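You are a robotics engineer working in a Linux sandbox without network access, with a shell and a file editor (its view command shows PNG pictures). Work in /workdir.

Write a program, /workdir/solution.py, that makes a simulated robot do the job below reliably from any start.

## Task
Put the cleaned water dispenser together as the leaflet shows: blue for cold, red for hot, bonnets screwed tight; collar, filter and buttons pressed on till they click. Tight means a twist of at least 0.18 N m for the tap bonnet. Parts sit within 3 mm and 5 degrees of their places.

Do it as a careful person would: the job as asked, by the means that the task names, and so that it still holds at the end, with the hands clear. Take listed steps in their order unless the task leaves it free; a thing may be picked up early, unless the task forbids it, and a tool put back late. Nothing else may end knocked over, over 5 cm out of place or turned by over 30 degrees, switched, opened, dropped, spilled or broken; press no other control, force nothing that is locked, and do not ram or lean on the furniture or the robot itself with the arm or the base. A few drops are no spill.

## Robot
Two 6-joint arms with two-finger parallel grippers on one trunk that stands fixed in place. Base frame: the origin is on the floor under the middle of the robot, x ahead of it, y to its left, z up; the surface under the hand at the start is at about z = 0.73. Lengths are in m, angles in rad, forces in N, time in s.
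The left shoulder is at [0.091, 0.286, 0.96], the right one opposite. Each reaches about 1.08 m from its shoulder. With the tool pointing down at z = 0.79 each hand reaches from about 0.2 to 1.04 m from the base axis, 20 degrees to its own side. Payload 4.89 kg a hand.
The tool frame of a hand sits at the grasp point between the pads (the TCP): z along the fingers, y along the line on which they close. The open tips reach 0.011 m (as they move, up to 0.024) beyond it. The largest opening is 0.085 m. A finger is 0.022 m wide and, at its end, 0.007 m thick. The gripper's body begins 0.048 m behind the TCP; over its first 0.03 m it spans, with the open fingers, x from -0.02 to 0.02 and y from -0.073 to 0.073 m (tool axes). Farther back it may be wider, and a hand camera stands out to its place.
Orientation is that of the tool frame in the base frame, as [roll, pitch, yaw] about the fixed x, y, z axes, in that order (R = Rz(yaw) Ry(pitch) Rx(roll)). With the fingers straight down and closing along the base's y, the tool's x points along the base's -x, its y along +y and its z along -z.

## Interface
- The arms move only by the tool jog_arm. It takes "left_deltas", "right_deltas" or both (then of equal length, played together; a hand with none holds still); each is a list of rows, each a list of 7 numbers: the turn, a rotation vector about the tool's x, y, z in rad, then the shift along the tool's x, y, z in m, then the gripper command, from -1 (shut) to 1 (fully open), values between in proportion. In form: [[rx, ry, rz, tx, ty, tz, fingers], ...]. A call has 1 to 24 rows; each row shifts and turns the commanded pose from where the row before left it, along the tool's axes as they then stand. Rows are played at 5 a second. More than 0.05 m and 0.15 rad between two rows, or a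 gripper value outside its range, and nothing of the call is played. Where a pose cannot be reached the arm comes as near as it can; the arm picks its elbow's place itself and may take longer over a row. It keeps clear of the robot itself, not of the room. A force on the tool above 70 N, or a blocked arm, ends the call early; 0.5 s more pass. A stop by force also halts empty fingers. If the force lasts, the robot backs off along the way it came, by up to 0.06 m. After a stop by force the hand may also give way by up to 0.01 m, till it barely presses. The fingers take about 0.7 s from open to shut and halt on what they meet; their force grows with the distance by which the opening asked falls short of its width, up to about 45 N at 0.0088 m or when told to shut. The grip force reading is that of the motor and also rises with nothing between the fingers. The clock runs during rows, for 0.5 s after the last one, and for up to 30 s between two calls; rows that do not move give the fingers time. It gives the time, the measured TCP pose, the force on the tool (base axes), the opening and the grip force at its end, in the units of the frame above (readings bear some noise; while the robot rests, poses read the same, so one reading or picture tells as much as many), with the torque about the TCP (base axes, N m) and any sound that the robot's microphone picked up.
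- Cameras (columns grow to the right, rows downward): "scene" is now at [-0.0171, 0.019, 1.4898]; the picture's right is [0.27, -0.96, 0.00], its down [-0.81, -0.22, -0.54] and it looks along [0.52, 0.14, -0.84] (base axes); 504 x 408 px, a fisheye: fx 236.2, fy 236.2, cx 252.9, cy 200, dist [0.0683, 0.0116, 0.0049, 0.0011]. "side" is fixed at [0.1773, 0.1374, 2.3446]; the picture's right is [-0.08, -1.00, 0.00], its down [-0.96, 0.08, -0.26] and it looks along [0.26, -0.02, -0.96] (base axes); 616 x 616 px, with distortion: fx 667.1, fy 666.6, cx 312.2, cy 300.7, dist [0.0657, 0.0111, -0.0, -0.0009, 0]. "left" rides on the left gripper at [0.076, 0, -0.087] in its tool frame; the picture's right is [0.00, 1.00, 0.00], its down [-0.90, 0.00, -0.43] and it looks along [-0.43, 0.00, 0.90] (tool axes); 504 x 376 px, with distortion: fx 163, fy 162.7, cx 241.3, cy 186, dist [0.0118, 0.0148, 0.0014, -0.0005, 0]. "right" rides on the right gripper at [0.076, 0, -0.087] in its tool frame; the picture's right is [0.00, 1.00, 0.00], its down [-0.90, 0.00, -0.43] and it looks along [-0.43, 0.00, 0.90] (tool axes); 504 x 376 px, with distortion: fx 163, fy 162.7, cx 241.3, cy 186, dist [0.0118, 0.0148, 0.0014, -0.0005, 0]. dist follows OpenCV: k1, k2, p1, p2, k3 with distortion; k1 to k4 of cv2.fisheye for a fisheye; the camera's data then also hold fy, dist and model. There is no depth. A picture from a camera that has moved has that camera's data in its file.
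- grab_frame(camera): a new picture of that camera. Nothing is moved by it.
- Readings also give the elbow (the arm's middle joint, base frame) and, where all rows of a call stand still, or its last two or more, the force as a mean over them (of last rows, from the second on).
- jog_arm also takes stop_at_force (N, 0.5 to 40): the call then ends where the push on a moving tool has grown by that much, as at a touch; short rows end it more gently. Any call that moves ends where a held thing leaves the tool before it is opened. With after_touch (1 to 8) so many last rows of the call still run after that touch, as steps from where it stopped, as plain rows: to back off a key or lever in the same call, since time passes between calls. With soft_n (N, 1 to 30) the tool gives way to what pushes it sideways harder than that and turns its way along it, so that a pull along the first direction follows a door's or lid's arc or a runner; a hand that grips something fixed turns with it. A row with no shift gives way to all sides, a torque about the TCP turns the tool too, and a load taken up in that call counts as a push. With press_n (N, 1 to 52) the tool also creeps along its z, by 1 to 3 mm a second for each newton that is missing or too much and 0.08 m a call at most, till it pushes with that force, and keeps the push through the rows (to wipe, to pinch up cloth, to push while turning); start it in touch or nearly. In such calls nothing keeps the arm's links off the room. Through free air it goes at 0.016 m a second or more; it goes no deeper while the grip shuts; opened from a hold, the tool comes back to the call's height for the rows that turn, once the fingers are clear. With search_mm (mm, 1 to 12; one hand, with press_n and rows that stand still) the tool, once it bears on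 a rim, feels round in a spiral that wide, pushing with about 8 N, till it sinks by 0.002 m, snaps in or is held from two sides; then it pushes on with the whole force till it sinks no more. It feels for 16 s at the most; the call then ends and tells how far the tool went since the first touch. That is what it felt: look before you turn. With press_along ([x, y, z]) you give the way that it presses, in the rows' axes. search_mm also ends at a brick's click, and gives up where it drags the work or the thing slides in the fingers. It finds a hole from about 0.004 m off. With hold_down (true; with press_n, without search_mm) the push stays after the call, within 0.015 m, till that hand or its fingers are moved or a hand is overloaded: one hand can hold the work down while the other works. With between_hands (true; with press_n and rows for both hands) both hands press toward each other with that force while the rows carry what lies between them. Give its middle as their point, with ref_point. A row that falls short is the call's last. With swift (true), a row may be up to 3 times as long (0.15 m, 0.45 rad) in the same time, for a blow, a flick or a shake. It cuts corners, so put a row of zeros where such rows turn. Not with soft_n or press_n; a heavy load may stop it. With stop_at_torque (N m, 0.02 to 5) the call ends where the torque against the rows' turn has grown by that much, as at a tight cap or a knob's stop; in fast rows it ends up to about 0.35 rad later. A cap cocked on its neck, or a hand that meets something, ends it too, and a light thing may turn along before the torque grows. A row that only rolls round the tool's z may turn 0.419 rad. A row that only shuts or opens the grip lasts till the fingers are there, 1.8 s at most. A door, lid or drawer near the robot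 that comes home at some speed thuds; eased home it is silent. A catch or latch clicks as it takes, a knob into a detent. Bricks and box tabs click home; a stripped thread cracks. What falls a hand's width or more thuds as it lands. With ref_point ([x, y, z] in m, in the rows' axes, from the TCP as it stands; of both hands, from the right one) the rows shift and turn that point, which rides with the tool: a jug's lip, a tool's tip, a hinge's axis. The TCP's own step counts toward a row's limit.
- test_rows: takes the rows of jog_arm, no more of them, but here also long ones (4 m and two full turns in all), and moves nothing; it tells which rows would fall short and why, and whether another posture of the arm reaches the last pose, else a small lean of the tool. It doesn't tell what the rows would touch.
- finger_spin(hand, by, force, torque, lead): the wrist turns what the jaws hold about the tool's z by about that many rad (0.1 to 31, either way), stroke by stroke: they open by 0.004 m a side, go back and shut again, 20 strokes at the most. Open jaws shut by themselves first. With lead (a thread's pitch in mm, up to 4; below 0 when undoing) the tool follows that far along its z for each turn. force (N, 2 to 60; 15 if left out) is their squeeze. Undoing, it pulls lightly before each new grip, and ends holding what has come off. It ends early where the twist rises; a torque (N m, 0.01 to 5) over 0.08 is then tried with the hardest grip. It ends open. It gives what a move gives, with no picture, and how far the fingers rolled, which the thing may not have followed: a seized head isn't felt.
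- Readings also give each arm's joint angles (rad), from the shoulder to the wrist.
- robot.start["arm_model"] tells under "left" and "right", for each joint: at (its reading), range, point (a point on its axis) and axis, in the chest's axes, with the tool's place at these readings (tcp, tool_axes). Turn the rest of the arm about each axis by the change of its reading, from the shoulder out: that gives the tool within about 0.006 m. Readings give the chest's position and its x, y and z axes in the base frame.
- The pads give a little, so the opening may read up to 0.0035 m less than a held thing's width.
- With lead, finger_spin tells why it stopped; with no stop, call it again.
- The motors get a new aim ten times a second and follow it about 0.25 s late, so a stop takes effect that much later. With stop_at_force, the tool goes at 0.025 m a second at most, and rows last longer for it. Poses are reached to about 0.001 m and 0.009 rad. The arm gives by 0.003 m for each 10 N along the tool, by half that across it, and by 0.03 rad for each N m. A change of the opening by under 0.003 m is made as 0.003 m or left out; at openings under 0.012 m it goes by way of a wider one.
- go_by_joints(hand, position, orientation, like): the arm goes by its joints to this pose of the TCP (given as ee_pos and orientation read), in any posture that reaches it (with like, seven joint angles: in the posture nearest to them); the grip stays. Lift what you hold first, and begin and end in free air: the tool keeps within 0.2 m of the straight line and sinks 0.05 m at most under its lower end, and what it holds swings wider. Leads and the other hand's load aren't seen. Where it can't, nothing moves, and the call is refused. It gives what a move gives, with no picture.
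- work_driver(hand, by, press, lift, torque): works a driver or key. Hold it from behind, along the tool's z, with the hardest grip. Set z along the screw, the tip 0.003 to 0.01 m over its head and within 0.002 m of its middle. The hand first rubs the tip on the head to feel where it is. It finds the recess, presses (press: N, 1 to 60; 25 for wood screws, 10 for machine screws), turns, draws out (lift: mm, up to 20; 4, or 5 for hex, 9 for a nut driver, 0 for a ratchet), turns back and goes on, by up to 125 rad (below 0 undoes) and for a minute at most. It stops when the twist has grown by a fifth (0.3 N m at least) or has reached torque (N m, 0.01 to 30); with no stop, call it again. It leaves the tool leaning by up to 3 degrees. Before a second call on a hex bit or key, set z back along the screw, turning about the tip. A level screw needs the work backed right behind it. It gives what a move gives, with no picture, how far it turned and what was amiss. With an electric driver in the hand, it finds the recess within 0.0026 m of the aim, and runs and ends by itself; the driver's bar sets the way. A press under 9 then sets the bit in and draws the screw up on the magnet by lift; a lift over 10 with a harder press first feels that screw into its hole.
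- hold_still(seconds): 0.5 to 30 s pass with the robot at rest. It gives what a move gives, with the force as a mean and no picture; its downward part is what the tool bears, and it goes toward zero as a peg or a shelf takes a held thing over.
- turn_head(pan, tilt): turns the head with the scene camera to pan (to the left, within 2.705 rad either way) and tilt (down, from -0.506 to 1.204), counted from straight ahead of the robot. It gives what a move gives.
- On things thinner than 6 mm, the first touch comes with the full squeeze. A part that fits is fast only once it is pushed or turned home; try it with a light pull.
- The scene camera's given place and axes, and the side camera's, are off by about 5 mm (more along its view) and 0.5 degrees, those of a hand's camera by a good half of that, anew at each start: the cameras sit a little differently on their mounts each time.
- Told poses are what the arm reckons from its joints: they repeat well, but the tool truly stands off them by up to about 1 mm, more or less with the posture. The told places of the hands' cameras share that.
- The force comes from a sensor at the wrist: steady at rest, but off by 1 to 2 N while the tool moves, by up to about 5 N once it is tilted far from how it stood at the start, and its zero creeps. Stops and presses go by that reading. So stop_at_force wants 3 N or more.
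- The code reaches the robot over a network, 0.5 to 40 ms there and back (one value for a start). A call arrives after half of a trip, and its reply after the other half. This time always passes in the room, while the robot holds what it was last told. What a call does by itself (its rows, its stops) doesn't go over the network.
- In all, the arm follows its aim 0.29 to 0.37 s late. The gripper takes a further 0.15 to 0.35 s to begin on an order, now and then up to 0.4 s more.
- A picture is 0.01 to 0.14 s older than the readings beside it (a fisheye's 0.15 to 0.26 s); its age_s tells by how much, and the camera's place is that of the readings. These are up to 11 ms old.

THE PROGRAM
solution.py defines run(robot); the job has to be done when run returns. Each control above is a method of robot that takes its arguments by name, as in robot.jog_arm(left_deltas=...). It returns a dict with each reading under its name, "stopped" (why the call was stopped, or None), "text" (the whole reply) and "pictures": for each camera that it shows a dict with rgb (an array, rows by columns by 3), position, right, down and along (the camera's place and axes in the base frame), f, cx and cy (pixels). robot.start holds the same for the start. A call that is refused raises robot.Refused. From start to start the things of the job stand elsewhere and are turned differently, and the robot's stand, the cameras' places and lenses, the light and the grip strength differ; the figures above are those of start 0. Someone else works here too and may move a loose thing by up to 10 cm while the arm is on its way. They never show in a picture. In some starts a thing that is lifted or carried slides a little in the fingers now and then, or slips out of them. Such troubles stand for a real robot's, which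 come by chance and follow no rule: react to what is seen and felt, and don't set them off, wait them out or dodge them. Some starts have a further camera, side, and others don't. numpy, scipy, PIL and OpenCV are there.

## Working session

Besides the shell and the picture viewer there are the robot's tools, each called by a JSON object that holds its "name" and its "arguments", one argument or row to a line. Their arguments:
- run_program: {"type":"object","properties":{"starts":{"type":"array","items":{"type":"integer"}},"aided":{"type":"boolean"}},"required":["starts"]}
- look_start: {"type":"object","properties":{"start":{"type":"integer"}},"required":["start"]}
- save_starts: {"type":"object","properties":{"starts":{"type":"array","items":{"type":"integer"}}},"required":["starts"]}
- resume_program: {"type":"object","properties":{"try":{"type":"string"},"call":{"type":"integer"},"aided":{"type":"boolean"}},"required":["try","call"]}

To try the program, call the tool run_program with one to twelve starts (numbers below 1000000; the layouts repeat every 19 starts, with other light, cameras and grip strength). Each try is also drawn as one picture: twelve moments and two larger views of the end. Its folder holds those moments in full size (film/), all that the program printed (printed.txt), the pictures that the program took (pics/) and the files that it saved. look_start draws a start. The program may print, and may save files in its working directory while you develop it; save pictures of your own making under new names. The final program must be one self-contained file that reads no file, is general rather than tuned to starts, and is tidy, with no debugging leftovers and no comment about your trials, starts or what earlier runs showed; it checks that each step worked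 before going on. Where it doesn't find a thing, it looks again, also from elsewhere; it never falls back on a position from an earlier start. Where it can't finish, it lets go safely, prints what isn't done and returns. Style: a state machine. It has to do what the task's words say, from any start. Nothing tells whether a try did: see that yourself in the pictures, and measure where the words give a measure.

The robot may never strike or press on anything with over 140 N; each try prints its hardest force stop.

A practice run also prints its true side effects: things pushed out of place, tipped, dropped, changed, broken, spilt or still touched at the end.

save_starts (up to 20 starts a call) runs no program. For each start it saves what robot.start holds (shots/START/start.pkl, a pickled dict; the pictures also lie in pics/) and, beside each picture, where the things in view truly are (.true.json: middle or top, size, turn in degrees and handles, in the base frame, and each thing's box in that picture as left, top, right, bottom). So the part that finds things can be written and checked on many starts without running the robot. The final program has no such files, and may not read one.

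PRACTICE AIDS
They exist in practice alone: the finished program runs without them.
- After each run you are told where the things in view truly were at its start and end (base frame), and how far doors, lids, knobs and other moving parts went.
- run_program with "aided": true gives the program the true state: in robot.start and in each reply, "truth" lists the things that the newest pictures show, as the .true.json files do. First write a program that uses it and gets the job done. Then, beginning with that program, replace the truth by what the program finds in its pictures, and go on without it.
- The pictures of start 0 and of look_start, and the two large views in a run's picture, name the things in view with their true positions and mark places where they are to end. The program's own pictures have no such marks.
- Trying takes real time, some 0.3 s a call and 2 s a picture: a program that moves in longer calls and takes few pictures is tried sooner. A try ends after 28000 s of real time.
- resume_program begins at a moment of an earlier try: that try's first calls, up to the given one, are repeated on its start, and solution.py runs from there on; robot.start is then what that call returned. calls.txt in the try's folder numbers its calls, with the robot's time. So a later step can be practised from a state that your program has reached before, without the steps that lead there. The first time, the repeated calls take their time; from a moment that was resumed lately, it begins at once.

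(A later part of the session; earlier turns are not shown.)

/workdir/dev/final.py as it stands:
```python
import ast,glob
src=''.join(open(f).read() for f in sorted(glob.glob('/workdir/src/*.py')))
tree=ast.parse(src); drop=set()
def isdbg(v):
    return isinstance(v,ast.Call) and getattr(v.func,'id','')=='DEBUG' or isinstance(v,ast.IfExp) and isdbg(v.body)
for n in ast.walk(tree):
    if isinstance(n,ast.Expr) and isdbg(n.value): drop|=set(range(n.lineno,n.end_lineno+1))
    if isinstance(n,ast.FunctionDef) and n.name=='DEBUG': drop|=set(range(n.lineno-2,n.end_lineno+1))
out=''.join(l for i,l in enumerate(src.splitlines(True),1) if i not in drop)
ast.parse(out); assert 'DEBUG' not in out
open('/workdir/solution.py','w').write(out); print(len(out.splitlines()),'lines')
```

```bash
cd /workdir && wc -l src/*.py && cat src/g_job.py
```

```text
    32 src/a_head.py
   287 src/b_shapes.py
   143 src/c_arm.py
   375 src/d_plan.py
   124 src/e_motion.py
   186 src/f1_view.py
   392 src/f2_sight.py
   545 src/g_job.py
  2084 total


# ------------------------------------------------------------------------------------------------
# The job
# ------------------------------------------------------------------------------------------------

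PARKING = {"left": np.array([0.40, 0.40, 1.22, 0, 0]), "right": np.array([0.40, -0.40, 1.22, 0, 0])}
TABLE = 0.73
LEAD = 0.0015 / (2 * PI)
TIGHT, FIRM = 0.33, 0.25  # the twist that a bonnet is given, and the least that it must show
MOST_TROUBLES = 8
MOST_CARRIES = 16
MOST_STROKES = 80
TRIMS = (0.0, 0.005, 0.01, 0.015, 0.02)
# Where a part is tried on its seat in turn: along the pads and across them.
TRIES = 0.001 * np.array([(0, 0), (-2.5, 0), (2.5, 0), (0, 2), (0, -2), (-4.5, 0), (4.5, 0)])
# The grille is laid on the pan's rim this far toward the hand, so that a push from that end makes it drop in.
GRILLE_SHORT = 0.004
# How far beyond its seat a pan or a grille is pushed in turn till it sits.
NUDGES = (0.003, 0.005, 0.007)
# Sums on a picture that shows too little can fail, which is handled like any other trouble.
MISHAPS = (Trouble, ValueError, IndexError, cv2.error)


def survey_poses(side, attempt):
    """Poses from which a hand's camera sees its half of the table; other ones for each attempt."""
    out = 1 if side == "left" else -1
    near, far, inner, outer = ((.36, .85, .13, .40), (.40, .82, .18, .34), (.43, .78, .11, .37))[attempt % 3]
    tour = ((near, outer, 0, -.15), (far - .25, outer, 0, 0), (far, outer, -2.6, 0),
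            (far - .05, inner, -2.6, 0), (far - .25, inner, 0, 0), (near, inner, 0, -.15))
    return [np.array([x, out * y, TABLE + 0.39, out * yaw, lean]) for x, y, yaw, lean in tour]


class Assembly:
    """The state machine. A state is a method that does its work and returns the next state.

    survey -> calibrate -> search -> choose -> inspect -> grasp -> carry -> align -> insert
           -> rest, press or screw -> check -> advance -> choose ... -> finish
    The pan goes align -> lodge -> check. Pan and grille go nudge -> check till they sit.
    A part that must change hands, or be stood up, goes carry -> set_down -> choose.
    Any trouble leads to recover, and from there to survey, or at last to give_up.
    A part that has been left at its seat goes choose -> resume -> press, screw or check.
    """

    def __init__(self, robot):
        self.link = Link(robot)
        self.hands = {side: Hand(self.link, side) for side in PARKING}
        self.world = World(TABLE, Clutter(TABLE))
        self.planner = Planner(self.world, {side: hand.model for side, hand in self.hands.items()}, PARKING)
        self.sight = Sight(self.world)
        self.hand, self.views, self.calibrated = self.hands["left"], [], False
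        self.part = self.plan = self.route = self.held = self.retreat = None
        self.troubles = self.carries = self.nudged = self.turned = self.quiet = 0
        self.bound_for_seat, self.near_end = False, 1

    def run(self):
        state = self.survey
        while state:
            try:
                DEBUG("state", state.__name__, job=self)
                state = state()
            except MISHAPS as trouble:
                print(f"{self.step.label}: {trouble}")
                self.held = None if isinstance(trouble, Slip) else self.held
                self.troubles += 1
                state = self.recover if self.troubles <= MOST_TROUBLES else self.give_up

    @property
    def step(self):
        return STEPS[min(len(self.world.fitted), len(STEPS) - 1)]

    @property
    def carried(self):
        """The held part, where it is now."""
        return Part(self.part.kind, self.part.colour, self.hand.frame @ self.held)

    # Getting about and looking

    def way(self, hand, goal):
        load = part_spheres(self.part.kind, self.held) if self.held and hand is self.hand else None
        self.planner.resting = {side: other.pose for side, other in self.hands.items()}
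        way = self.planner.route(hand.side, hand.pose, goal, hand.width, load, self.part if load is not None else None)
        self.planner.resting = dict(PARKING)
        DEBUG("no route", hand.side, hand.pose, goal, job=self) if not way else None
        return way if way and hand.can_follow(way) else None

    def go(self, hand, goal):
        """Takes the hand to the goal if there is a free way, and tells whether there was."""
        way = self.way(hand, goal)
        if way:
            self.retreat = None
            hand.move(way)
        return bool(way)

    def travel(self, hand, goal):
        if not self.go(hand, goal):
            raise Trouble(f"no free way for the {hand.side} hand")

    def take_turn(self, side):
        """Parks the other hand, so that this one has room."""
        for hand in self.hands.values():
            if hand.side != side and span(hand.pose, PARKING[hand.side]) > 0.02:
                self.hand = hand
                self.travel(hand, PARKING[hand.side])
        self.hand = self.hands.get(side, self.hand)

    def look(self):
        hand = self.hand
        return View(hand.picture(), hand.frame, hand.width, self.sight.mounts[hand.side], self.sight.woods[hand.side])

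    def look_from(self, viewpoints):
        """A list with the view from the first of the viewpoints that can be reached."""
        for side, pose in viewpoints[:5]:
            self.take_turn(side)
            if self.go(self.hand, pose):
                return [self.look()]
        return []

    # States that find out how things stand

    def survey(self):
        sight = self.sight
        self.views = [view for side in sorted(self.hands, key=lambda side: side != self.hand.side)
                      for pose in survey_poses(side, self.troubles) for view in self.look_from([(side, pose)])]
        if not self.calibrated:
            sight.find_wood(self.views)
        if not (self.calibrated and sight.follow_dispenser(self.views)):
            sight.find_dispenser(self.views)
            if not (sight.follow_dispenser if self.calibrated else sight.calibrate)(self.views):
                raise Trouble("the dispenser is not in sight")
        sight.find_clutter(self.views)
        return self.search if self.calibrated else self.calibrate

    def calibrate(self):
        """Each camera looks at the dispenser from three sides, which tells how it sits on its hand."""
        marks = self.world.dispenser.outer([(TAP_X, y, TAP_TOP + .005) for y in (COLD_Y, HOT_Y)]
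                                           + [(x, y, BODY.z1 + .005) for x in (-.07, .09) for y in (-.09, .09)])
        for side in sorted(self.hands, key=lambda side: side != self.hand.side):
            for yaw in (-2.0, 0.0, 2.0):
                self.views += self.look_from(self.planner.viewpoints(marks, [side], yaw + np.array([-0.4, 0, 0.4])))
        self.calibrated = self.sight.calibrate(self.views)
        if not self.calibrated:
            raise Trouble("the pictures of the dispenser do not agree")
        return self.search

    def search(self):
        """Looks into what the dispenser has hidden, and finds the parts; if one is missing, it looks all round it."""
        world, sight = self.world, self.sight
        for _ in range(3):
            hidden = sight.unseen(self.views)
            if len(hidden) >= 4:
                self.views += self.look_from(self.planner.viewpoints(hidden, self.hands))
        world.loose = []
        sight.find_parts(self.views)
        if world.missing():
            strip = np.mgrid[.12:.21:.04, -.12:.13:.06, .01:.02].reshape(3, -1).T
            for quarter in range(4):
                points = world.dispenser.outer(strip @ turn_z(quarter * PI / 2))
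                self.views += self.look_from(self.planner.viewpoints(points, self.hands))
            sight.find_parts(self.views)
        sight.find_clutter(self.views)
        return self.choose

    # States that take a part and carry it

    def choose(self):
        if len(self.world.fitted) == len(STEPS):
            return self.finish
        step = self.step
        parts = [part for part in self.world.loose if part.kind is step.kind and part.colour == step.colour]
        if self.bound_for_seat and (step.kind, step.colour) in self.world.missing():
            return self.resume
        if not parts:
            raise Trouble("the part is not in sight")
        self.bound_for_seat = False
        self.carries += 1
        if self.carries > MOST_CARRIES:
            return self.give_up
        ways = (functools.partial(self.planner.carries, step, leeway=1.5 + 2 * self.carries), self.planner.clearings)
        for carries, self.world.clutter.trim in itertools.product(ways, TRIMS):
            for self.plan, self.part in itertools.islice(carries(parts), 20):
                plan, hover = self.plan, raised(self.plan.pick, HOVER)
                load = part_spheres(self.part.kind, tool_frame(plan.pick).inverse() @ self.part.frame)
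                self.route = self.planner.route(plan.side, hover, self.destination(), plan.grasp.width, load, self.part)
                if self.route:
                    self.take_turn(plan.side)
                    if self.hand.width > taking_width(plan.grasp) + 0.01:
                        self.hand.open(taking_width(plan.grasp))
                    if self.go(self.hand, hover):
                        return self.inspect
        raise Trouble("no way to take the part")

    def destination(self):
        return raised(self.plan.place, ARRIVAL + (0 if self.plan.spot else standoff(self.step)))

    def inspect(self):
        """Looks at the part from above: it must still be where, and the way up, that the plan has it."""
        part, pick = self.part, self.plan.pick
        self.hand.open(taking_width(self.plan.grasp))
        planned, view = part.frame, self.look()
        if not self.sight.follow(view, part, doubt=True):
            raise Trouble("the part is no longer where it was")
        if any(self.sight.gone(view, other) for other in self.world.loose):
            raise Trouble("another part has been moved")
        self.sight.find_foot(view, part)
        moved = part.frame @ planned.inverse()
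        if moved.tilt > 0.1 or span(pick, following(pick, moved)) > 0.015:
            return self.choose
        self.plan = self.plan._replace(pick=following(pick, moved))
        return self.grasp

    def grasp(self):
        """Looks at the part again from close by, shuts the fingers on it and lifts it."""
        hand, part, pick = self.hand, self.part, self.plan.pick
        self.retreat = hand.pose
        hand.move([raised(pick, 0.02)], 0.012)
        hand.settle(raised(pick, 0.008))
        planned = part.frame
        if not self.sight.follow(self.look(), part) or length(part.frame.origin - planned.origin) > 0.008:
            raise Trouble("the part is no longer where it was")
        pick = following(pick, part.frame @ planned.inverse())
        if hand.feel(pick[:3] - hand.pose[:3]):
            raise Trouble("the fingers met something")
        hand.shut()
        self.check_grip()
        self.held = hand.frame.inverse() @ part.frame
        self.held.origin[1] = (tool_frame(pick).inverse() @ part.frame).origin[1]
        DEBUG("held", job=self)
        hand.rise(HOVER)
        return self.carry

    def check_grip(self):
        width = self.hand.width
        if abs(width - self.plan.grasp.width) > 0.002:
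            raise (Slip if width < 0.001 else Trouble)(f"the fingers are {width * 1000:.1f} mm apart")

    def carry(self):
        self.retreat, self.bound_for_seat = None, not self.plan.spot
        self.quiet, self.nudged, self.turned = len(self.link.sounds), 0, 0.0
        if self.hand.can_follow(self.route):
            self.hand.move(self.route)
        else:
            self.travel(self.hand, self.destination())
        return self.set_down if self.plan.spot else self.align

    def set_down(self):
        hand, part, spot = self.hand, self.part, self.plan.spot
        hand.feel((spot.origin[2] - 0.003 - self.carried.frame.origin[2]) * UP)
        part.frame = part.kind.resting(*self.carried.middle[:2], self.world.table,
                                       self.carried.frame.yaw if part.kind.oblong else spot.yaw, spot.tilt)
        hand.open(leaving_width(self.plan.grasp) + 0.006)
        self.held = None
        if spot.tilt:
            hand.play(hand.shift(-0.04 * hand.frame.axes[:, 2]))
        hand.rise(HOVER)
        return self.choose

    # States that fit the part

    def let_go(self, height):
        self.hand.open(leaving_width(self.plan.grasp))
        self.held, self.part.frame = None, self.world.seat(self.step)
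        self.hand.rise(height)

    def align(self):
        step, hand = self.step, self.hand
        self.retreat = hand.pose
        if not (step.kind.oblong or self.sight.follow_dispenser([self.look()], self.carried)):
            raise Trouble("the dispenser is no longer where it was")
        place = self.world.release(step)
        self.near_end = np.sign(place.inner(hand.frame.origin)[1])
        place.origin += place.axes[:, 1] * self.near_end * GRILLE_SHORT * (step.kind is GRILLE)
        pose = self.plan.place.copy()
        pose[3] += wrap(2 * (place.yaw - (tool_frame(pose) @ self.held).yaw)) / 2 * step.kind.oblong
        pose[:3] = place.origin + standoff(step) * UP - tool_axes(pose) @ self.held.origin
        hand.settle(pose)
        self.check_grip()
        DEBUG("aligned", job=self)
        return self.lodge if step.kind is PAN else self.insert

    def height_left(self):
        return self.carried.frame.origin[2] - self.world.release(self.step).origin[2]

    def lower(self):
        """Lowers the held part till it meets something, and tells whether it is down."""
        beyond = 0.0 if self.step.kind in (SPRING, GRILLE) else 0.002
        self.hand.feel(-(self.height_left() + beyond) * UP, stride=0.002)
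        DEBUG("down", round(self.height_left() * 1e3, 1), self.hand.reading("force"))
        return self.height_left() < 0.002

    def feel_round(self):
        """Searches for the way down from each rim that the part meets, and tells whether it gets down.

        The baffle is not pressed on the tank's rim, which would tip it in the fingers.
        """
        for _ in range(3):
            height = self.height_left()
            if self.step.kind is BAFFLE and height > 0.025:
                break
            self.hand.press(8, search_mm=3)
            DEBUG("search", self.link.reply["stopped"])
            if self.lower():
                return True
            if self.height_left() > height - 0.002:
                break
        return False

    def insert(self):
        """Lowers the part onto its seat; where it does not get down, it tries again a little aside."""
        hand, above = self.hand, self.hand.pose
        for aside in TRIES:
            if aside.any():
                DEBUG("aside", aside * 1e3)
                hand.rise(above[2] - hand.pose[2])
                hand.settle(above + np.r_[turn_z(above[3]) @ (*aside, 0), 0, 0])
            down = self.lower() or self.feel_round()
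            self.check_grip()
            if down and self.step.kind is BAFFLE and self.sight.seated(self.look(), self.step) is False:
                raise Trouble("it hangs askew in the tank")
            if down:
                return getattr(self, self.step.fastening)
        raise Trouble(f"it stops {self.height_left() * 1000:.0f} mm too high")

    def rest(self):
        self.let_go(0.02 if self.step.kind.oblong else standoff(self.step))
        DEBUG("peek") if self.step.kind is GRILLE else None
        return self.nudge if self.step.kind is GRILLE else self.check

    def press(self):
        hand, step = self.hand, self.step
        self.let_go(0.0)
        if not self.snapped():
            touch = pressing_pose(self.world.release(step).origin + step.kind.height * UP, *hand.pose[3:])
            hand.rise(touch[2] + 0.012 - hand.pose[2])
            hand.shut()
            hand.settle(raised(touch, 0.005), 0.0006)
            hand.feel(-0.009 * UP, stride=0.002)
            for force in (15, 25, 35, 44, 52):
                hand.press(force)
                if self.snapped():
                    DEBUG("snap at", force)
                    break
            else:
                raise Trouble("it does not click")
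        hand.rise(0.03)
        return self.check

    def snapped(self):
        return any("snap" in sound or "click" in sound for sound in self.link.sounds[self.quiet:])

    def screw(self):
        """Turns the bonnet down stroke by stroke, and goes on in small steps once it resists.

        A finger that brushes the dispenser feels like twist too. So the bonnet counts as tight only if it is
        firm at the end of one stroke, and again at the very beginning of the next.
        """
        hand, grasp = self.hand, self.plan.grasp
        axis, start = self.carried.frame.origin, hand.pose[3]
        self.held, self.part.frame = None, self.world.seat(self.step)
        stroke = self.planner.stroke_room(hand.side, self.step, start, grasp, self.part, LEAST_GAP / 2)[0] * YAWS[1]
        resists, firm, idle = False, False, self.twist(axis)
        for _ in range(min(MOST_STROKES, int(10 * PI / stroke)) if stroke else 0):
            angles = np.linspace(0, stroke, int(stroke / (0.07 if resists else 0.1)) + 2)[1:]
            poses = raised(holding_poses(axis, start - angles, grasp), -LEAD * angles)
            rows, first_push, stopped = hand.rows([tool_frame(pose) for pose in poses]), hand.reading("force"), None
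            if resists:
                for row in rows:
                    hand.play([row] + hand.still(1))
                    if self.twist(axis) - idle > (FIRM if firm else TIGHT):
                        break
            elif self.turned < PI:
                stopped = hand.press(4, rows + hand.still(1), stop_at_torque=0.15)
            else:
                stopped = hand.play(rows + hand.still(1), stop_at_torque=0.15)
            twist, push, end = self.twist(axis) - idle, hand.reading("force"), hand.pose[3]
            self.turned += start - end
            hand.open(leaving_width(grasp))
            DEBUG("stroke", np.r_[(first_push - hand.reading("force"))[:2], (push - hand.reading("force"))[:2]], "twist", round(twist, 2), "by", round(start - end, 2), "to", round(self.turned, 1), "dz", round((hand.pose - poses[0])[2] * 1e3, 1), "open", round(self.twist(axis) - idle, 2), "fine" if resists else "")
            if firm and twist > FIRM and start - end < 0.4:
                if self.turned < 4 * PI:
                    raise Trouble("the bonnet jams before it is down")
                hand.rise(0.04)
                return self.check
            resists, firm = stopped or twist > 0.1, twist > FIRM
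            axis[:2] += 0.00008 * ((first_push + push) / 2 - hand.reading("force"))[:2]
            axis[2] = self.world.release(self.step).origin[2]
            hand.move(list(holding_poses(axis, np.linspace(end, start, 6), grasp)))
            idle = self.twist(axis)
            hand.shut()
        raise Trouble("the bonnet does not get tight")

    def twist(self, axis):
        """The torque on the tool about the upright line through `axis`."""
        hand = self.hand
        return (hand.reading("wrist_torque") + np.cross(hand.frame.origin - axis, hand.reading("force")))[2]

    def lodge(self):
        """The pan has a millimetre of room between its rails, so its near end dips in first and feels for the rail."""
        hand, step, place = self.hand, self.step, self.world.release(self.step)
        outward = place.axes[:, 1] * self.near_end
        end = hand.frame.inner(self.carried.frame.origin + 0.075 * outward + 0.006 * UP)
        hand.move([leaned(hand.pose, PAN_DIP, hand.frame.outer(end)) - np.r_[0.007 * outward, 0, 0]], 0.004)
        hand.feel((self.world.table + step.meet - hand.frame.outer(end)[2]) * UP, stride=0.002)
        DEBUG("dipped", self.world.dispenser.inner(hand.frame.outer(end)) * 1e3, hand.reading("force"))
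        if not hand.feel(0.02 * outward, stride=0.001):
            raise Trouble("it does not find the rail")
        DEBUG("rail", self.world.dispenser.inner(hand.frame.outer(end)) * 1e3, hand.reading("force"))
        hand.move([leaned(hand.pose, -PAN_DIP, hand.frame.outer(end)) - np.r_[0.0007 * outward, 0, 0]], 0.003)
        hand.feel((0.001 - self.height_left()) * UP, force=8, stride=0.002)
        DEBUG("down", round(self.height_left() * 1e3, 1), self.world.dispenser.inner(hand.frame.outer(end)) * 1e3, hand.reading("force"))
        if self.height_left() > 0.007:
            raise Trouble("it does not go down between the rails")
        hand.feel(-(step.short[0] + 0.002) * place.axes[:, 0], stride=0.001)
        DEBUG("slid", self.world.dispenser.inner(self.carried.frame.origin) * 1e3, hand.reading("force"))
        self.let_go(0.03)
        return self.check

    def push(self, way, beyond, trims=TRIMS):
        """Pushes pan or grille toward its seat with shut fingers, just above the rim behind which it has to drop."""
        step, seat, plate = self.step, self.world.seat(self.step), self.step.kind.solids[0]
        lead = 0.008 + GRILLE_SHORT * (way[1] == self.near_end)
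        outward, travel = seat.axes @ way, np.dot(way, step.short) + lead + beyond
        edge, breadth = np.array([plate.dx, plate.dy])[::1 if way[0] else -1] + plate.radius
        contact = seat.outer((step.short[0], 0, step.meet + 0.003 - step.seat[2]) + (edge + lead) * np.array(way))
        for self.world.clutter.trim in trims:
            for side, pose in self.planner.nudges(contact, outward, travel, 0.3 * breadth, self.part)[:4]:
                self.take_turn(side)
                self.hand.shut()
                if self.go(self.hand, raised(pose, 0.02)):
                    self.retreat = self.hand.pose
                    self.hand.move([pose], 0.006)
                    self.hand.feel(-travel * outward, stride=0.001)
                    DEBUG("nudged", way, beyond, side, bool(self.link.reply["stopped"]), np.degrees(pose[3:]), self.world.clutter.trim, round((self.hand.pose - pose)[:3] @ -outward * 1e3 - (travel - beyond) * 1e3, 1))
                    self.hand.move([pose, self.retreat], 0.01)
                    DEBUG("peek")
                    return
        self.world.clutter.trim = 0.0

    def nudge(self):
        """Pushes the part lengthwise, so that it drops in at the back, then to the middle, and then from the front."""
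        beyond = NUDGES[self.nudged]
        self.nudged += 1
        self.push((0, self.near_end, 0), beyond)
        self.push((0, -self.near_end, 0), beyond - NUDGES[0], TRIMS[:2])
        self.push((1, 0, 0), beyond + 0.001)
        return self.check

    def seen_on_seat(self):
        """Goes to look whether the part is on its seat, and from elsewhere if need be."""
        step, seat = self.step, self.world.seat(self.step)
        facing = seat.axes @ ((0.5, 0, 0.87) if step.kind.oblong else UP)
        viewpoints = self.planner.viewpoints(seat.outer(step.kind.solids[0 if step.kind.oblong else -1].corners[32:]),
                                             self.hands, facing=facing)
        for first in (0, 3):
            for view in self.look_from(viewpoints[first:]):
                self.sight.follow_dispenser([view])
                if self.sight.seated(view, step, slack=0.0025 * (self.nudged > 0)):
                    return True
        return False

    def check(self):
        """The next step begins only when the part has been seen on its seat."""
        step = self.step
        DEBUG("done", job=self)
        under_hand = step.kind in (BAFFLE, COLLAR, FILTER, VALVE, SPRING)
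        if under_hand and self.sight.seated(self.look(), step) or self.seen_on_seat():
            return self.advance
        if step.kind.oblong and self.nudged < len(NUDGES):
            return self.nudge
        raise Trouble("it is not seen on its seat")

    def advance(self):
        self.world.loose.remove(self.part)
        self.world.fitted.append(self.step)
        self.troubles, self.carries, self.bound_for_seat = 0, 0, False
        return self.choose

    def finish(self):
        self.take_turn(None)
        print("The dispenser is put together.")

    # States after trouble

    def recover(self):
        """Gets clear, puts back on the table what is still in the hand, and looks at everything afresh."""
        hand = self.hand
        if not self.held and hand.fingers == -1 and hand.width > 0.001:
            hand.open(min(hand.width + 0.012, FULL_OPENING))
        retreat, self.retreat = self.retreat, None
        if retreat is not None:
            hand.feel((retreat[2] - hand.pose[2]) / 2 * UP, force=8)
            hand.move([retreat], 0.01)
        if self.held:
            tilt = round(np.degrees(self.part.frame.tilt))
            for self.plan in self.planner.moves(self.part, [self.plan[:4]], tilt):
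                if self.go(hand, self.destination()):
                    self.set_down()
                    break
        if self.held or not self.go(hand, PARKING[hand.side]):
            hand.feel(-0.01 * hand.frame.axes[:, 2], force=8)
            raise Trouble(f"the {hand.side} hand is hemmed in")
        self.take_turn(hand.side)
        for hand in self.hands.values():
            hand.open(FULL_OPENING)
        return self.survey

    def resume(self):
        """The part was on its way to its seat and is not on the table, so the step goes on at the seat."""
        step, plan = self.step, self.plan
        self.part = Part(step.kind, step.colour, self.world.seat(step))
        self.world.loose.append(self.part)
        self.nudged = min(self.nudged, 1)
        if step.fastening == "rest":
            return self.check
        if not self.seen_on_seat():
            raise Trouble("the part is neither on the table nor on its seat")
        self.part.frame = self.world.release(step)
        self.take_turn(plan.side)
        self.hand.open(leaving_width(plan.grasp))
        place = holding_poses(self.part.frame.origin, plan.place[3] - plan.grasp.yaw, plan.grasp)
        self.travel(self.hand, raised(place, standoff(step)))
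        self.retreat = self.hand.pose
        if self.hand.feel(-standoff(step) * UP):
            raise Trouble("the fingers met something")
        self.hand.shut()
        self.check_grip()
        self.held = self.hand.frame.inverse() @ self.part.frame
        return getattr(self, step.fastening)

    def give_up(self):
        """Gets clear. What cannot be put back on the table is lowered till it rests on something, and let go."""
        with contextlib.suppress(*MISHAPS):
            self.recover()
        try:
            if self.held:
                self.hand.feel((self.world.table - self.carried.frame.origin[2]) * UP)
                self.let_go(0.0)
            self.take_turn(None)
        except MISHAPS as trouble:
            print(trouble)
        print("Not done:", ", ".join(step.label for step in STEPS[len(self.world.fitted):]))


def run(robot):
    Assembly(robot).run()
```

```bash
cd /workdir && cat dev/keep.sh && mkdir -p keep118 && cp runs/038_start118/09[89]_* runs/038_start118/10[0-9]_* runs/038_start118/11[0-4]_* runs/038_start118/world_098_recover.pk runs/038_start118/world_114_search.pk runs/038_start118/calls.txt keep118/ ; sh dev/keep.sh 038; du -sh runs keep118; python dev/final.py; cp solution.py bak/final_v3.py; cp -r src bak/src_v9; cat src/a_head.py src/b_shapes.py
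```

```text
#!/bin/bash
# keep.sh RUN : copies the logs, drops the tool's duplicate pictures
cd /workdir; for d in runs/$1_*; do cp $d/log.txt logs/$(basename $d).txt; rm -rf $d/pics; done; du -sh runs; date
602M	runs
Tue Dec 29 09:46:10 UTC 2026
602M	runs
1.8M	keep118
2053 lines
"""Assembles the desk water dispenser in the order of its leaflet.

The hand cameras find the dispenser, the parts and whatever else stands on the table. A model of
both arms is used to choose grasps and ways that touch nothing. A state machine then takes part
after part: look, pick, carry, align, insert, fasten, check. Units are m, rad, N and N m.
"""
import contextlib
import copy
import functools
import itertools
from collections import Counter, namedtuple
from dataclasses import dataclass, field, replace

import cv2
import numpy as np
from scipy import ndimage
from scipy.spatial.transform import Rotation

PI = np.pi
UP = np.array([0.0, 0.0, 1.0])


class Trouble(Exception):
    """A step did not go as it should."""


class Slip(Trouble):
    """The held part has left the fingers."""


def DEBUG(*a, **k):
    pass


# ------------------------------------------------------------------------------------------------
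# Shapes of the things
# ------------------------------------------------------------------------------------------------

def wrap(angle):
    return (angle + PI) % (2 * PI) - PI


def turn(vector):
    return Rotation.from_rotvec(vector).as_matrix()


def turn_z(angle):
    c, s = np.cos(angle), np.sin(angle)
    return np.array([[c, -s, 0.0], [s, c, 0.0], [0.0, 0.0, 1.0]])


def length(vectors):
    return np.linalg.norm(vectors, axis=-1)


class Frame:
    """A place and three axes (the columns of `axes`)."""

    def __init__(self, origin, axes):
        self.origin, self.axes = np.array(origin, float), np.array(axes, float)

    @classmethod
    def level(cls, x, y, z, yaw=0.0):
        return cls((x, y, z), turn_z(yaw))

    @property
    def yaw(self):
        return np.arctan2(-self.axes[0, 1], self.axes[1, 1])

    @property
    def tilt(self):
        return np.arccos(np.clip(self.axes[2, 2], -1, 1))

    def outer(self, points):
        return np.asarray(points) @ self.axes.T + self.origin

    def inner(self, points):
        return (np.asarray(points) - self.origin) @ self.axes

    def inverse(self):
        return Frame(-self.origin @ self.axes, self.axes.T)

    def __matmul__(self, other):
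        return Frame(self.outer(other.origin), self.axes @ other.axes)


@dataclass(frozen=True)
class Solid:
    """An upright rounded box: a rectangle of half sides dx, dy about (x, y), widened by radius."""
    z0: float
    z1: float
    radius: float
    dx: float = 0.0
    dy: float = 0.0
    x: float = 0.0
    y: float = 0.0
    taper: float = 0.0

    def distance(self, points):
        u = np.abs(points[:, 0] - self.x) - self.dx
        v = np.abs(points[:, 1] - self.y) - self.dy
        side = np.hypot(np.maximum(u, 0), np.maximum(v, 0)) + np.minimum(np.maximum(u, v), 0) - self.radius
        lid = np.maximum(self.z0 - points[:, 2], points[:, 2] - self.z1)
        return np.hypot(np.maximum(side, 0), np.maximum(lid, 0)) + np.minimum(np.maximum(side, lid), 0)

    def corners(self):
        """Points round the bottom and top rims; the solid is their convex hull."""
        angle = (np.arange(32) + 0.5) * PI / 16
        way = np.c_[np.cos(angle), np.sin(angle)]
        core = np.sign(way) * (self.dx, self.dy) + (self.x, self.y)
        return np.vstack([np.c_[core + way * radius, np.full(32, z)]
                          for radius, z in ((self.radius - self.taper, self.z0), (self.radius, self.z1))])


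@dataclass(frozen=True)
class Kind:
    """A sort of part, standing on its foot. The fingers take it `width` wide, their tips at `tips`.

    Once it has fallen over, it rests at one of the `tilts` (in degrees). Where its outline does not tell
    its foot from its top, the `socket` in its foot does (a radius).
    """
    name: str
    solids: tuple
    width: float
    tips: float
    tilts: tuple = ()
    socket: float = 0.0
    oblong: bool = False

    @property
    def height(self):
        return max(s.z1 for s in self.solids)

    @property
    def radius(self):
        return max(np.hypot(s.dx, s.dy) + s.radius for s in self.solids)

    def resting(self, x, y, table, yaw=0.0, tilt=0.0):
        """The frame of the part as it rests on the table with its middle over x, y."""
        axes = turn_z(yaw) @ turn((0, tilt, 0))
        lowest = min((solid.corners @ axes[2]).min() for solid in self.solids)
        return Frame((*((x, y) - axes[:2, 2] * self.height / 2), table - lowest), axes)


BAFFLE = Kind("baffle", (Solid(0, .03, .013), Solid(.03, .033, .05), Solid(.033, .052, .007)), .014, .037, (40, 157))
COLLAR = Kind("collar", (Solid(0, .018, .0515, taper=.0065), Solid(.018, .03, .062), Solid(.03, .056, .010)),
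              .020, .034)
FILTER = Kind("filter", (Solid(0, .026, .012),), .024, .007, (90,), .005)
VALVE = Kind("valve", (Solid(0, .012, .009, taper=.0012), Solid(.012, .058, .0035)), .007, .040, (97,))
SPRING = Kind("spring", (Solid(0, .024, .007, taper=.002),), .014, .012, (90,))
BONNET = Kind("bonnet", (Solid(0, .020, .018),), .036, .004, (90,), .0135)
BUTTON = Kind("button", (Solid(0, .016, .012),), .024, .003, (90,), .0035)
PAN = Kind("pan", (Solid(0, .024, .003, .026, .072),), .058, .008, oblong=True)
GRILLE = Kind("grille", (Solid(0, .009, .0005, .0245, .07), Solid(.009, .023, .007)), .014, .011, oblong=True)
GRILLE_TOP = replace(GRILLE, solids=(replace(GRILLE.solids[0], z0=GRILLE.solids[0].z1), GRILLE.solids[1]))

# The dispenser's frame lies on the table under the middle of its body, x toward the taps.
BODY = Solid(0, .205, .017, .078, .078)
TANK = Solid(.125, .4, .052, x=-.002)
NIPPLE = Solid(.205, .215, .005, x=.070, y=.072)
TAP_X, COLD_Y, HOT_Y, TAP_TOP = .145, -.035, .035, .165
LEDGE = Solid(0, .004, 0, .045, .081, x=.14)
FITTINGS = (NIPPLE, LEDGE, Solid(0, .02, 0, .01, .081, x=.1055),
            *(Solid(0, .02, 0, .0405, .0025, x=.1355, y=y) for y in (-.0785, .0785)),
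            *(solid for y in (COLD_Y, HOT_Y) for solid in (
                Solid(.125, TAP_TOP, .0135, x=TAP_X, y=y), Solid(.105, .125, .008, x=TAP_X, y=y),
                Solid(.128, .150, 0, .02, .010, x=.115, y=y))))

# A step puts a part's foot at `seat` in the dispenser's frame. On its way down, the foot can first meet
# something at the height `meet`. The way down ends at `short` from the seat, and `fastening` does the rest.
Step = namedtuple("Step", "label kind colour seat meet short fastening")
STEPS = (
    Step("baffle", BAFFLE, "blue", (TANK.x, 0, .130), .205, (0, 0, 0), "rest"),
    Step("collar", COLLAR, "grey", (TANK.x, 0, .187), .205, (0, 0, .001), "press"),
    Step("filter", FILTER, "green", (NIPPLE.x, NIPPLE.y, .205), .215, (0, 0, .001), "press"),
    Step("cold valve", VALVE, "blue", (TAP_X, COLD_Y, .132), .165, (0, 0, 0), "rest"),
    Step("hot valve", VALVE, "red", (TAP_X, HOT_Y, .132), .165, (0, 0, 0), "rest"),
    Step("cold spring", SPRING, "grey", (TAP_X, COLD_Y, .146), .190, (0, 0, .009), "rest"),
    Step("hot spring", SPRING, "grey", (TAP_X, HOT_Y, .146), .190, (0, 0, .009), "rest"),
    Step("cold bonnet", BONNET, "dark", (TAP_X, COLD_Y, .1545), .190, (0, 0, .0045), "screw"),
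    Step("hot bonnet", BONNET, "dark", (TAP_X, HOT_Y, .1545), .190, (0, 0, .0045), "screw"),
    Step("cold button", BUTTON, "blue", (TAP_X, COLD_Y, .181), .190, (0, 0, .001), "press"),
    Step("hot button", BUTTON, "red", (TAP_X, HOT_Y, .181), .190, (0, 0, .001), "press"),
    Step("drip pan", PAN, "dark", (TAP_X, 0, .004), .020, (.008, 0, 0), "rest"),
    Step("grille", GRILLE, "grey", (TAP_X, 0, .019), .028, (.014, 0, .009), "rest"),
)


def standoff(step):
    """How far above the place of release a part is lined up."""
    return step.meet + 0.008 - step.seat[2] - step.short[2]


@dataclass(eq=False)
class Part:
    """A loose part, with the frame of its foot.

    Of the points on its outline, `edges` were in sight and the `share` of those lay on an edge in the pictures.
    """
    kind: Kind
    colour: str
    frame: Frame
    edges: int = 0
    share: float = 0.0
    score: float = 0.0
    foot_known: bool = False

    @property
    def middle(self):
        return self.frame.outer((0, 0, self.kind.height / 2))

    @property
    def has_heading(self):
        """Whether it matters how the part is turned on the table."""
        return self.kind.oblong or np.sin(self.frame.tilt) > 0.1

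    def swap_ends(self):
        self.frame = self.frame @ Frame((0, 0, self.kind.height), np.diag((1, -1, -1)))


def dispenser_distance(points):
    """Distance of points, given in the dispenser's frame, from the bare dispenser."""
    distance = np.maximum(BODY.distance(points), -TANK.distance(points))
    front = points[:, 0] > 0.02
    near = points[front]
    distance[front] = np.min([distance[front]] + [solid.distance(near) for solid in FITTINGS], axis=0)
    return distance


class Clutter:
    """Whatever else may stand on the table, as a grid of distances."""
    CELL = 0.01
    SHAPE = (120, 190, 42)
    TALLEST = 0.27

    def __init__(self, table):
        """Till it has been looked at, all the space over the table counts as taken."""
        self.corner = np.array([0.1, -0.95, table]) + self.CELL / 2
        self.cells = np.moveaxis(np.indices(self.SHAPE), 0, -1) * self.CELL + self.corner
        self.low = self.cells[..., 2] < table + self.TALLEST
        self.trim = 0.0
        self.fill(self.low & (self.cells[..., 0] > 0.32), self.cells[..., 0, 0] > 0.32)

    def fill(self, occupied, tabletop):
        occupied[-1, -1, 0] = True
        self.field = (ndimage.distance_transform_edt(~occupied) - 0.5) * self.CELL
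        self.tabletop = ndimage.distance_transform_edt(tabletop) * self.CELL

    def distance(self, points):
        """The grid errs on the safe side by about a cell; `trim` gives up some of that."""
        cells = (points - self.corner) / self.CELL
        return ndimage.map_coordinates(self.field, cells.T, order=1, mode="nearest") + self.trim

    def inland(self, xy):
        """How far within the table's edge these places lie."""
        cells = (np.atleast_2d(xy)[:, :2] - self.corner[:2]) / self.CELL
        return ndimage.map_coordinates(self.tabletop, cells.T, order=1, mode="nearest")


@dataclass
class World:
    """All that is known of the table and the things on it."""
    table: float
    clutter: Clutter
    dispenser: Frame = None
    loose: list = field(default_factory=list)
    fitted: list = field(default_factory=list)
    sides: tuple = (-0.6, 0.6)

    def seat(self, step):
        return self.dispenser @ Frame.level(*step.seat)

    def release(self, step):
        return self.seat(step) @ Frame.level(*step.short)

    def missing(self):
        """Kind and colour of each part that is neither fitted nor known to lie on the table."""
        wanted = Counter((step.kind, step.colour) for step in STEPS[len(self.fitted):])
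        return list((wanted - Counter((part.kind, part.colour) for part in self.loose)).elements())

    def bodies(self, without=None):
        """Kind and frame of each part, loose or fitted."""
        return ([(part.kind, part.frame) for part in self.loose if part is not without]
                + [(step.kind, self.seat(step)) for step in self.fitted])

    def from_things(self, points, without=None, horizon=0.0):
        """Distance of the points from the dispenser and the parts; exact up to `horizon`."""
        distance = np.ones(len(points))

        def nearby(frame, extent):
            offset = points - frame.origin
            return np.flatnonzero(np.einsum("ij,ij->i", offset, offset) < (extent + horizon) ** 2)

        if self.dispenser:
            i = nearby(self.dispenser, 0.25)
            distance[i] = dispenser_distance(self.dispenser.inner(points[i]))
        for kind, frame in self.bodies(without):
            i = nearby(frame, np.hypot(kind.radius, kind.height))
            local = frame.inner(points[i])
            for solid in kind.solids if len(i) else ():
                distance[i] = np.minimum(distance[i], solid.distance(local))
        return distance

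    def gaps(self, points, radii, without=None, horizon=0.06):
        """Free space round each of the spheres, up to `horizon`."""
        aside = np.minimum(points[:, 1] - self.sides[0], self.sides[1] - points[:, 1])
        gap = np.minimum(np.minimum(points[:, 2] - self.table, aside) - radii, horizon)
        low = np.flatnonzero(points[:, 2] - radii < self.table + Clutter.TALLEST + horizon)
        points, radii = points[low], radii[low]
        gap[low] = np.minimum(gap[low], np.minimum(self.clutter.distance(points),
                                                   self.from_things(points, without, radii + horizon)) - radii)
        return gap

    def in_line_of_sight(self, eye, points, without=None):
        way = (eye - points) / length(eye - points)[:, None]
        steps = np.minimum(0.004 * 1.32 ** np.arange(17), length(eye - points)[:, None])
        along = points[:, None] + steps[..., None] * way[:, None]
        return self.from_things(along.reshape(-1, 3), without).reshape(steps.shape).min(1, initial=1) > -0.0003
```

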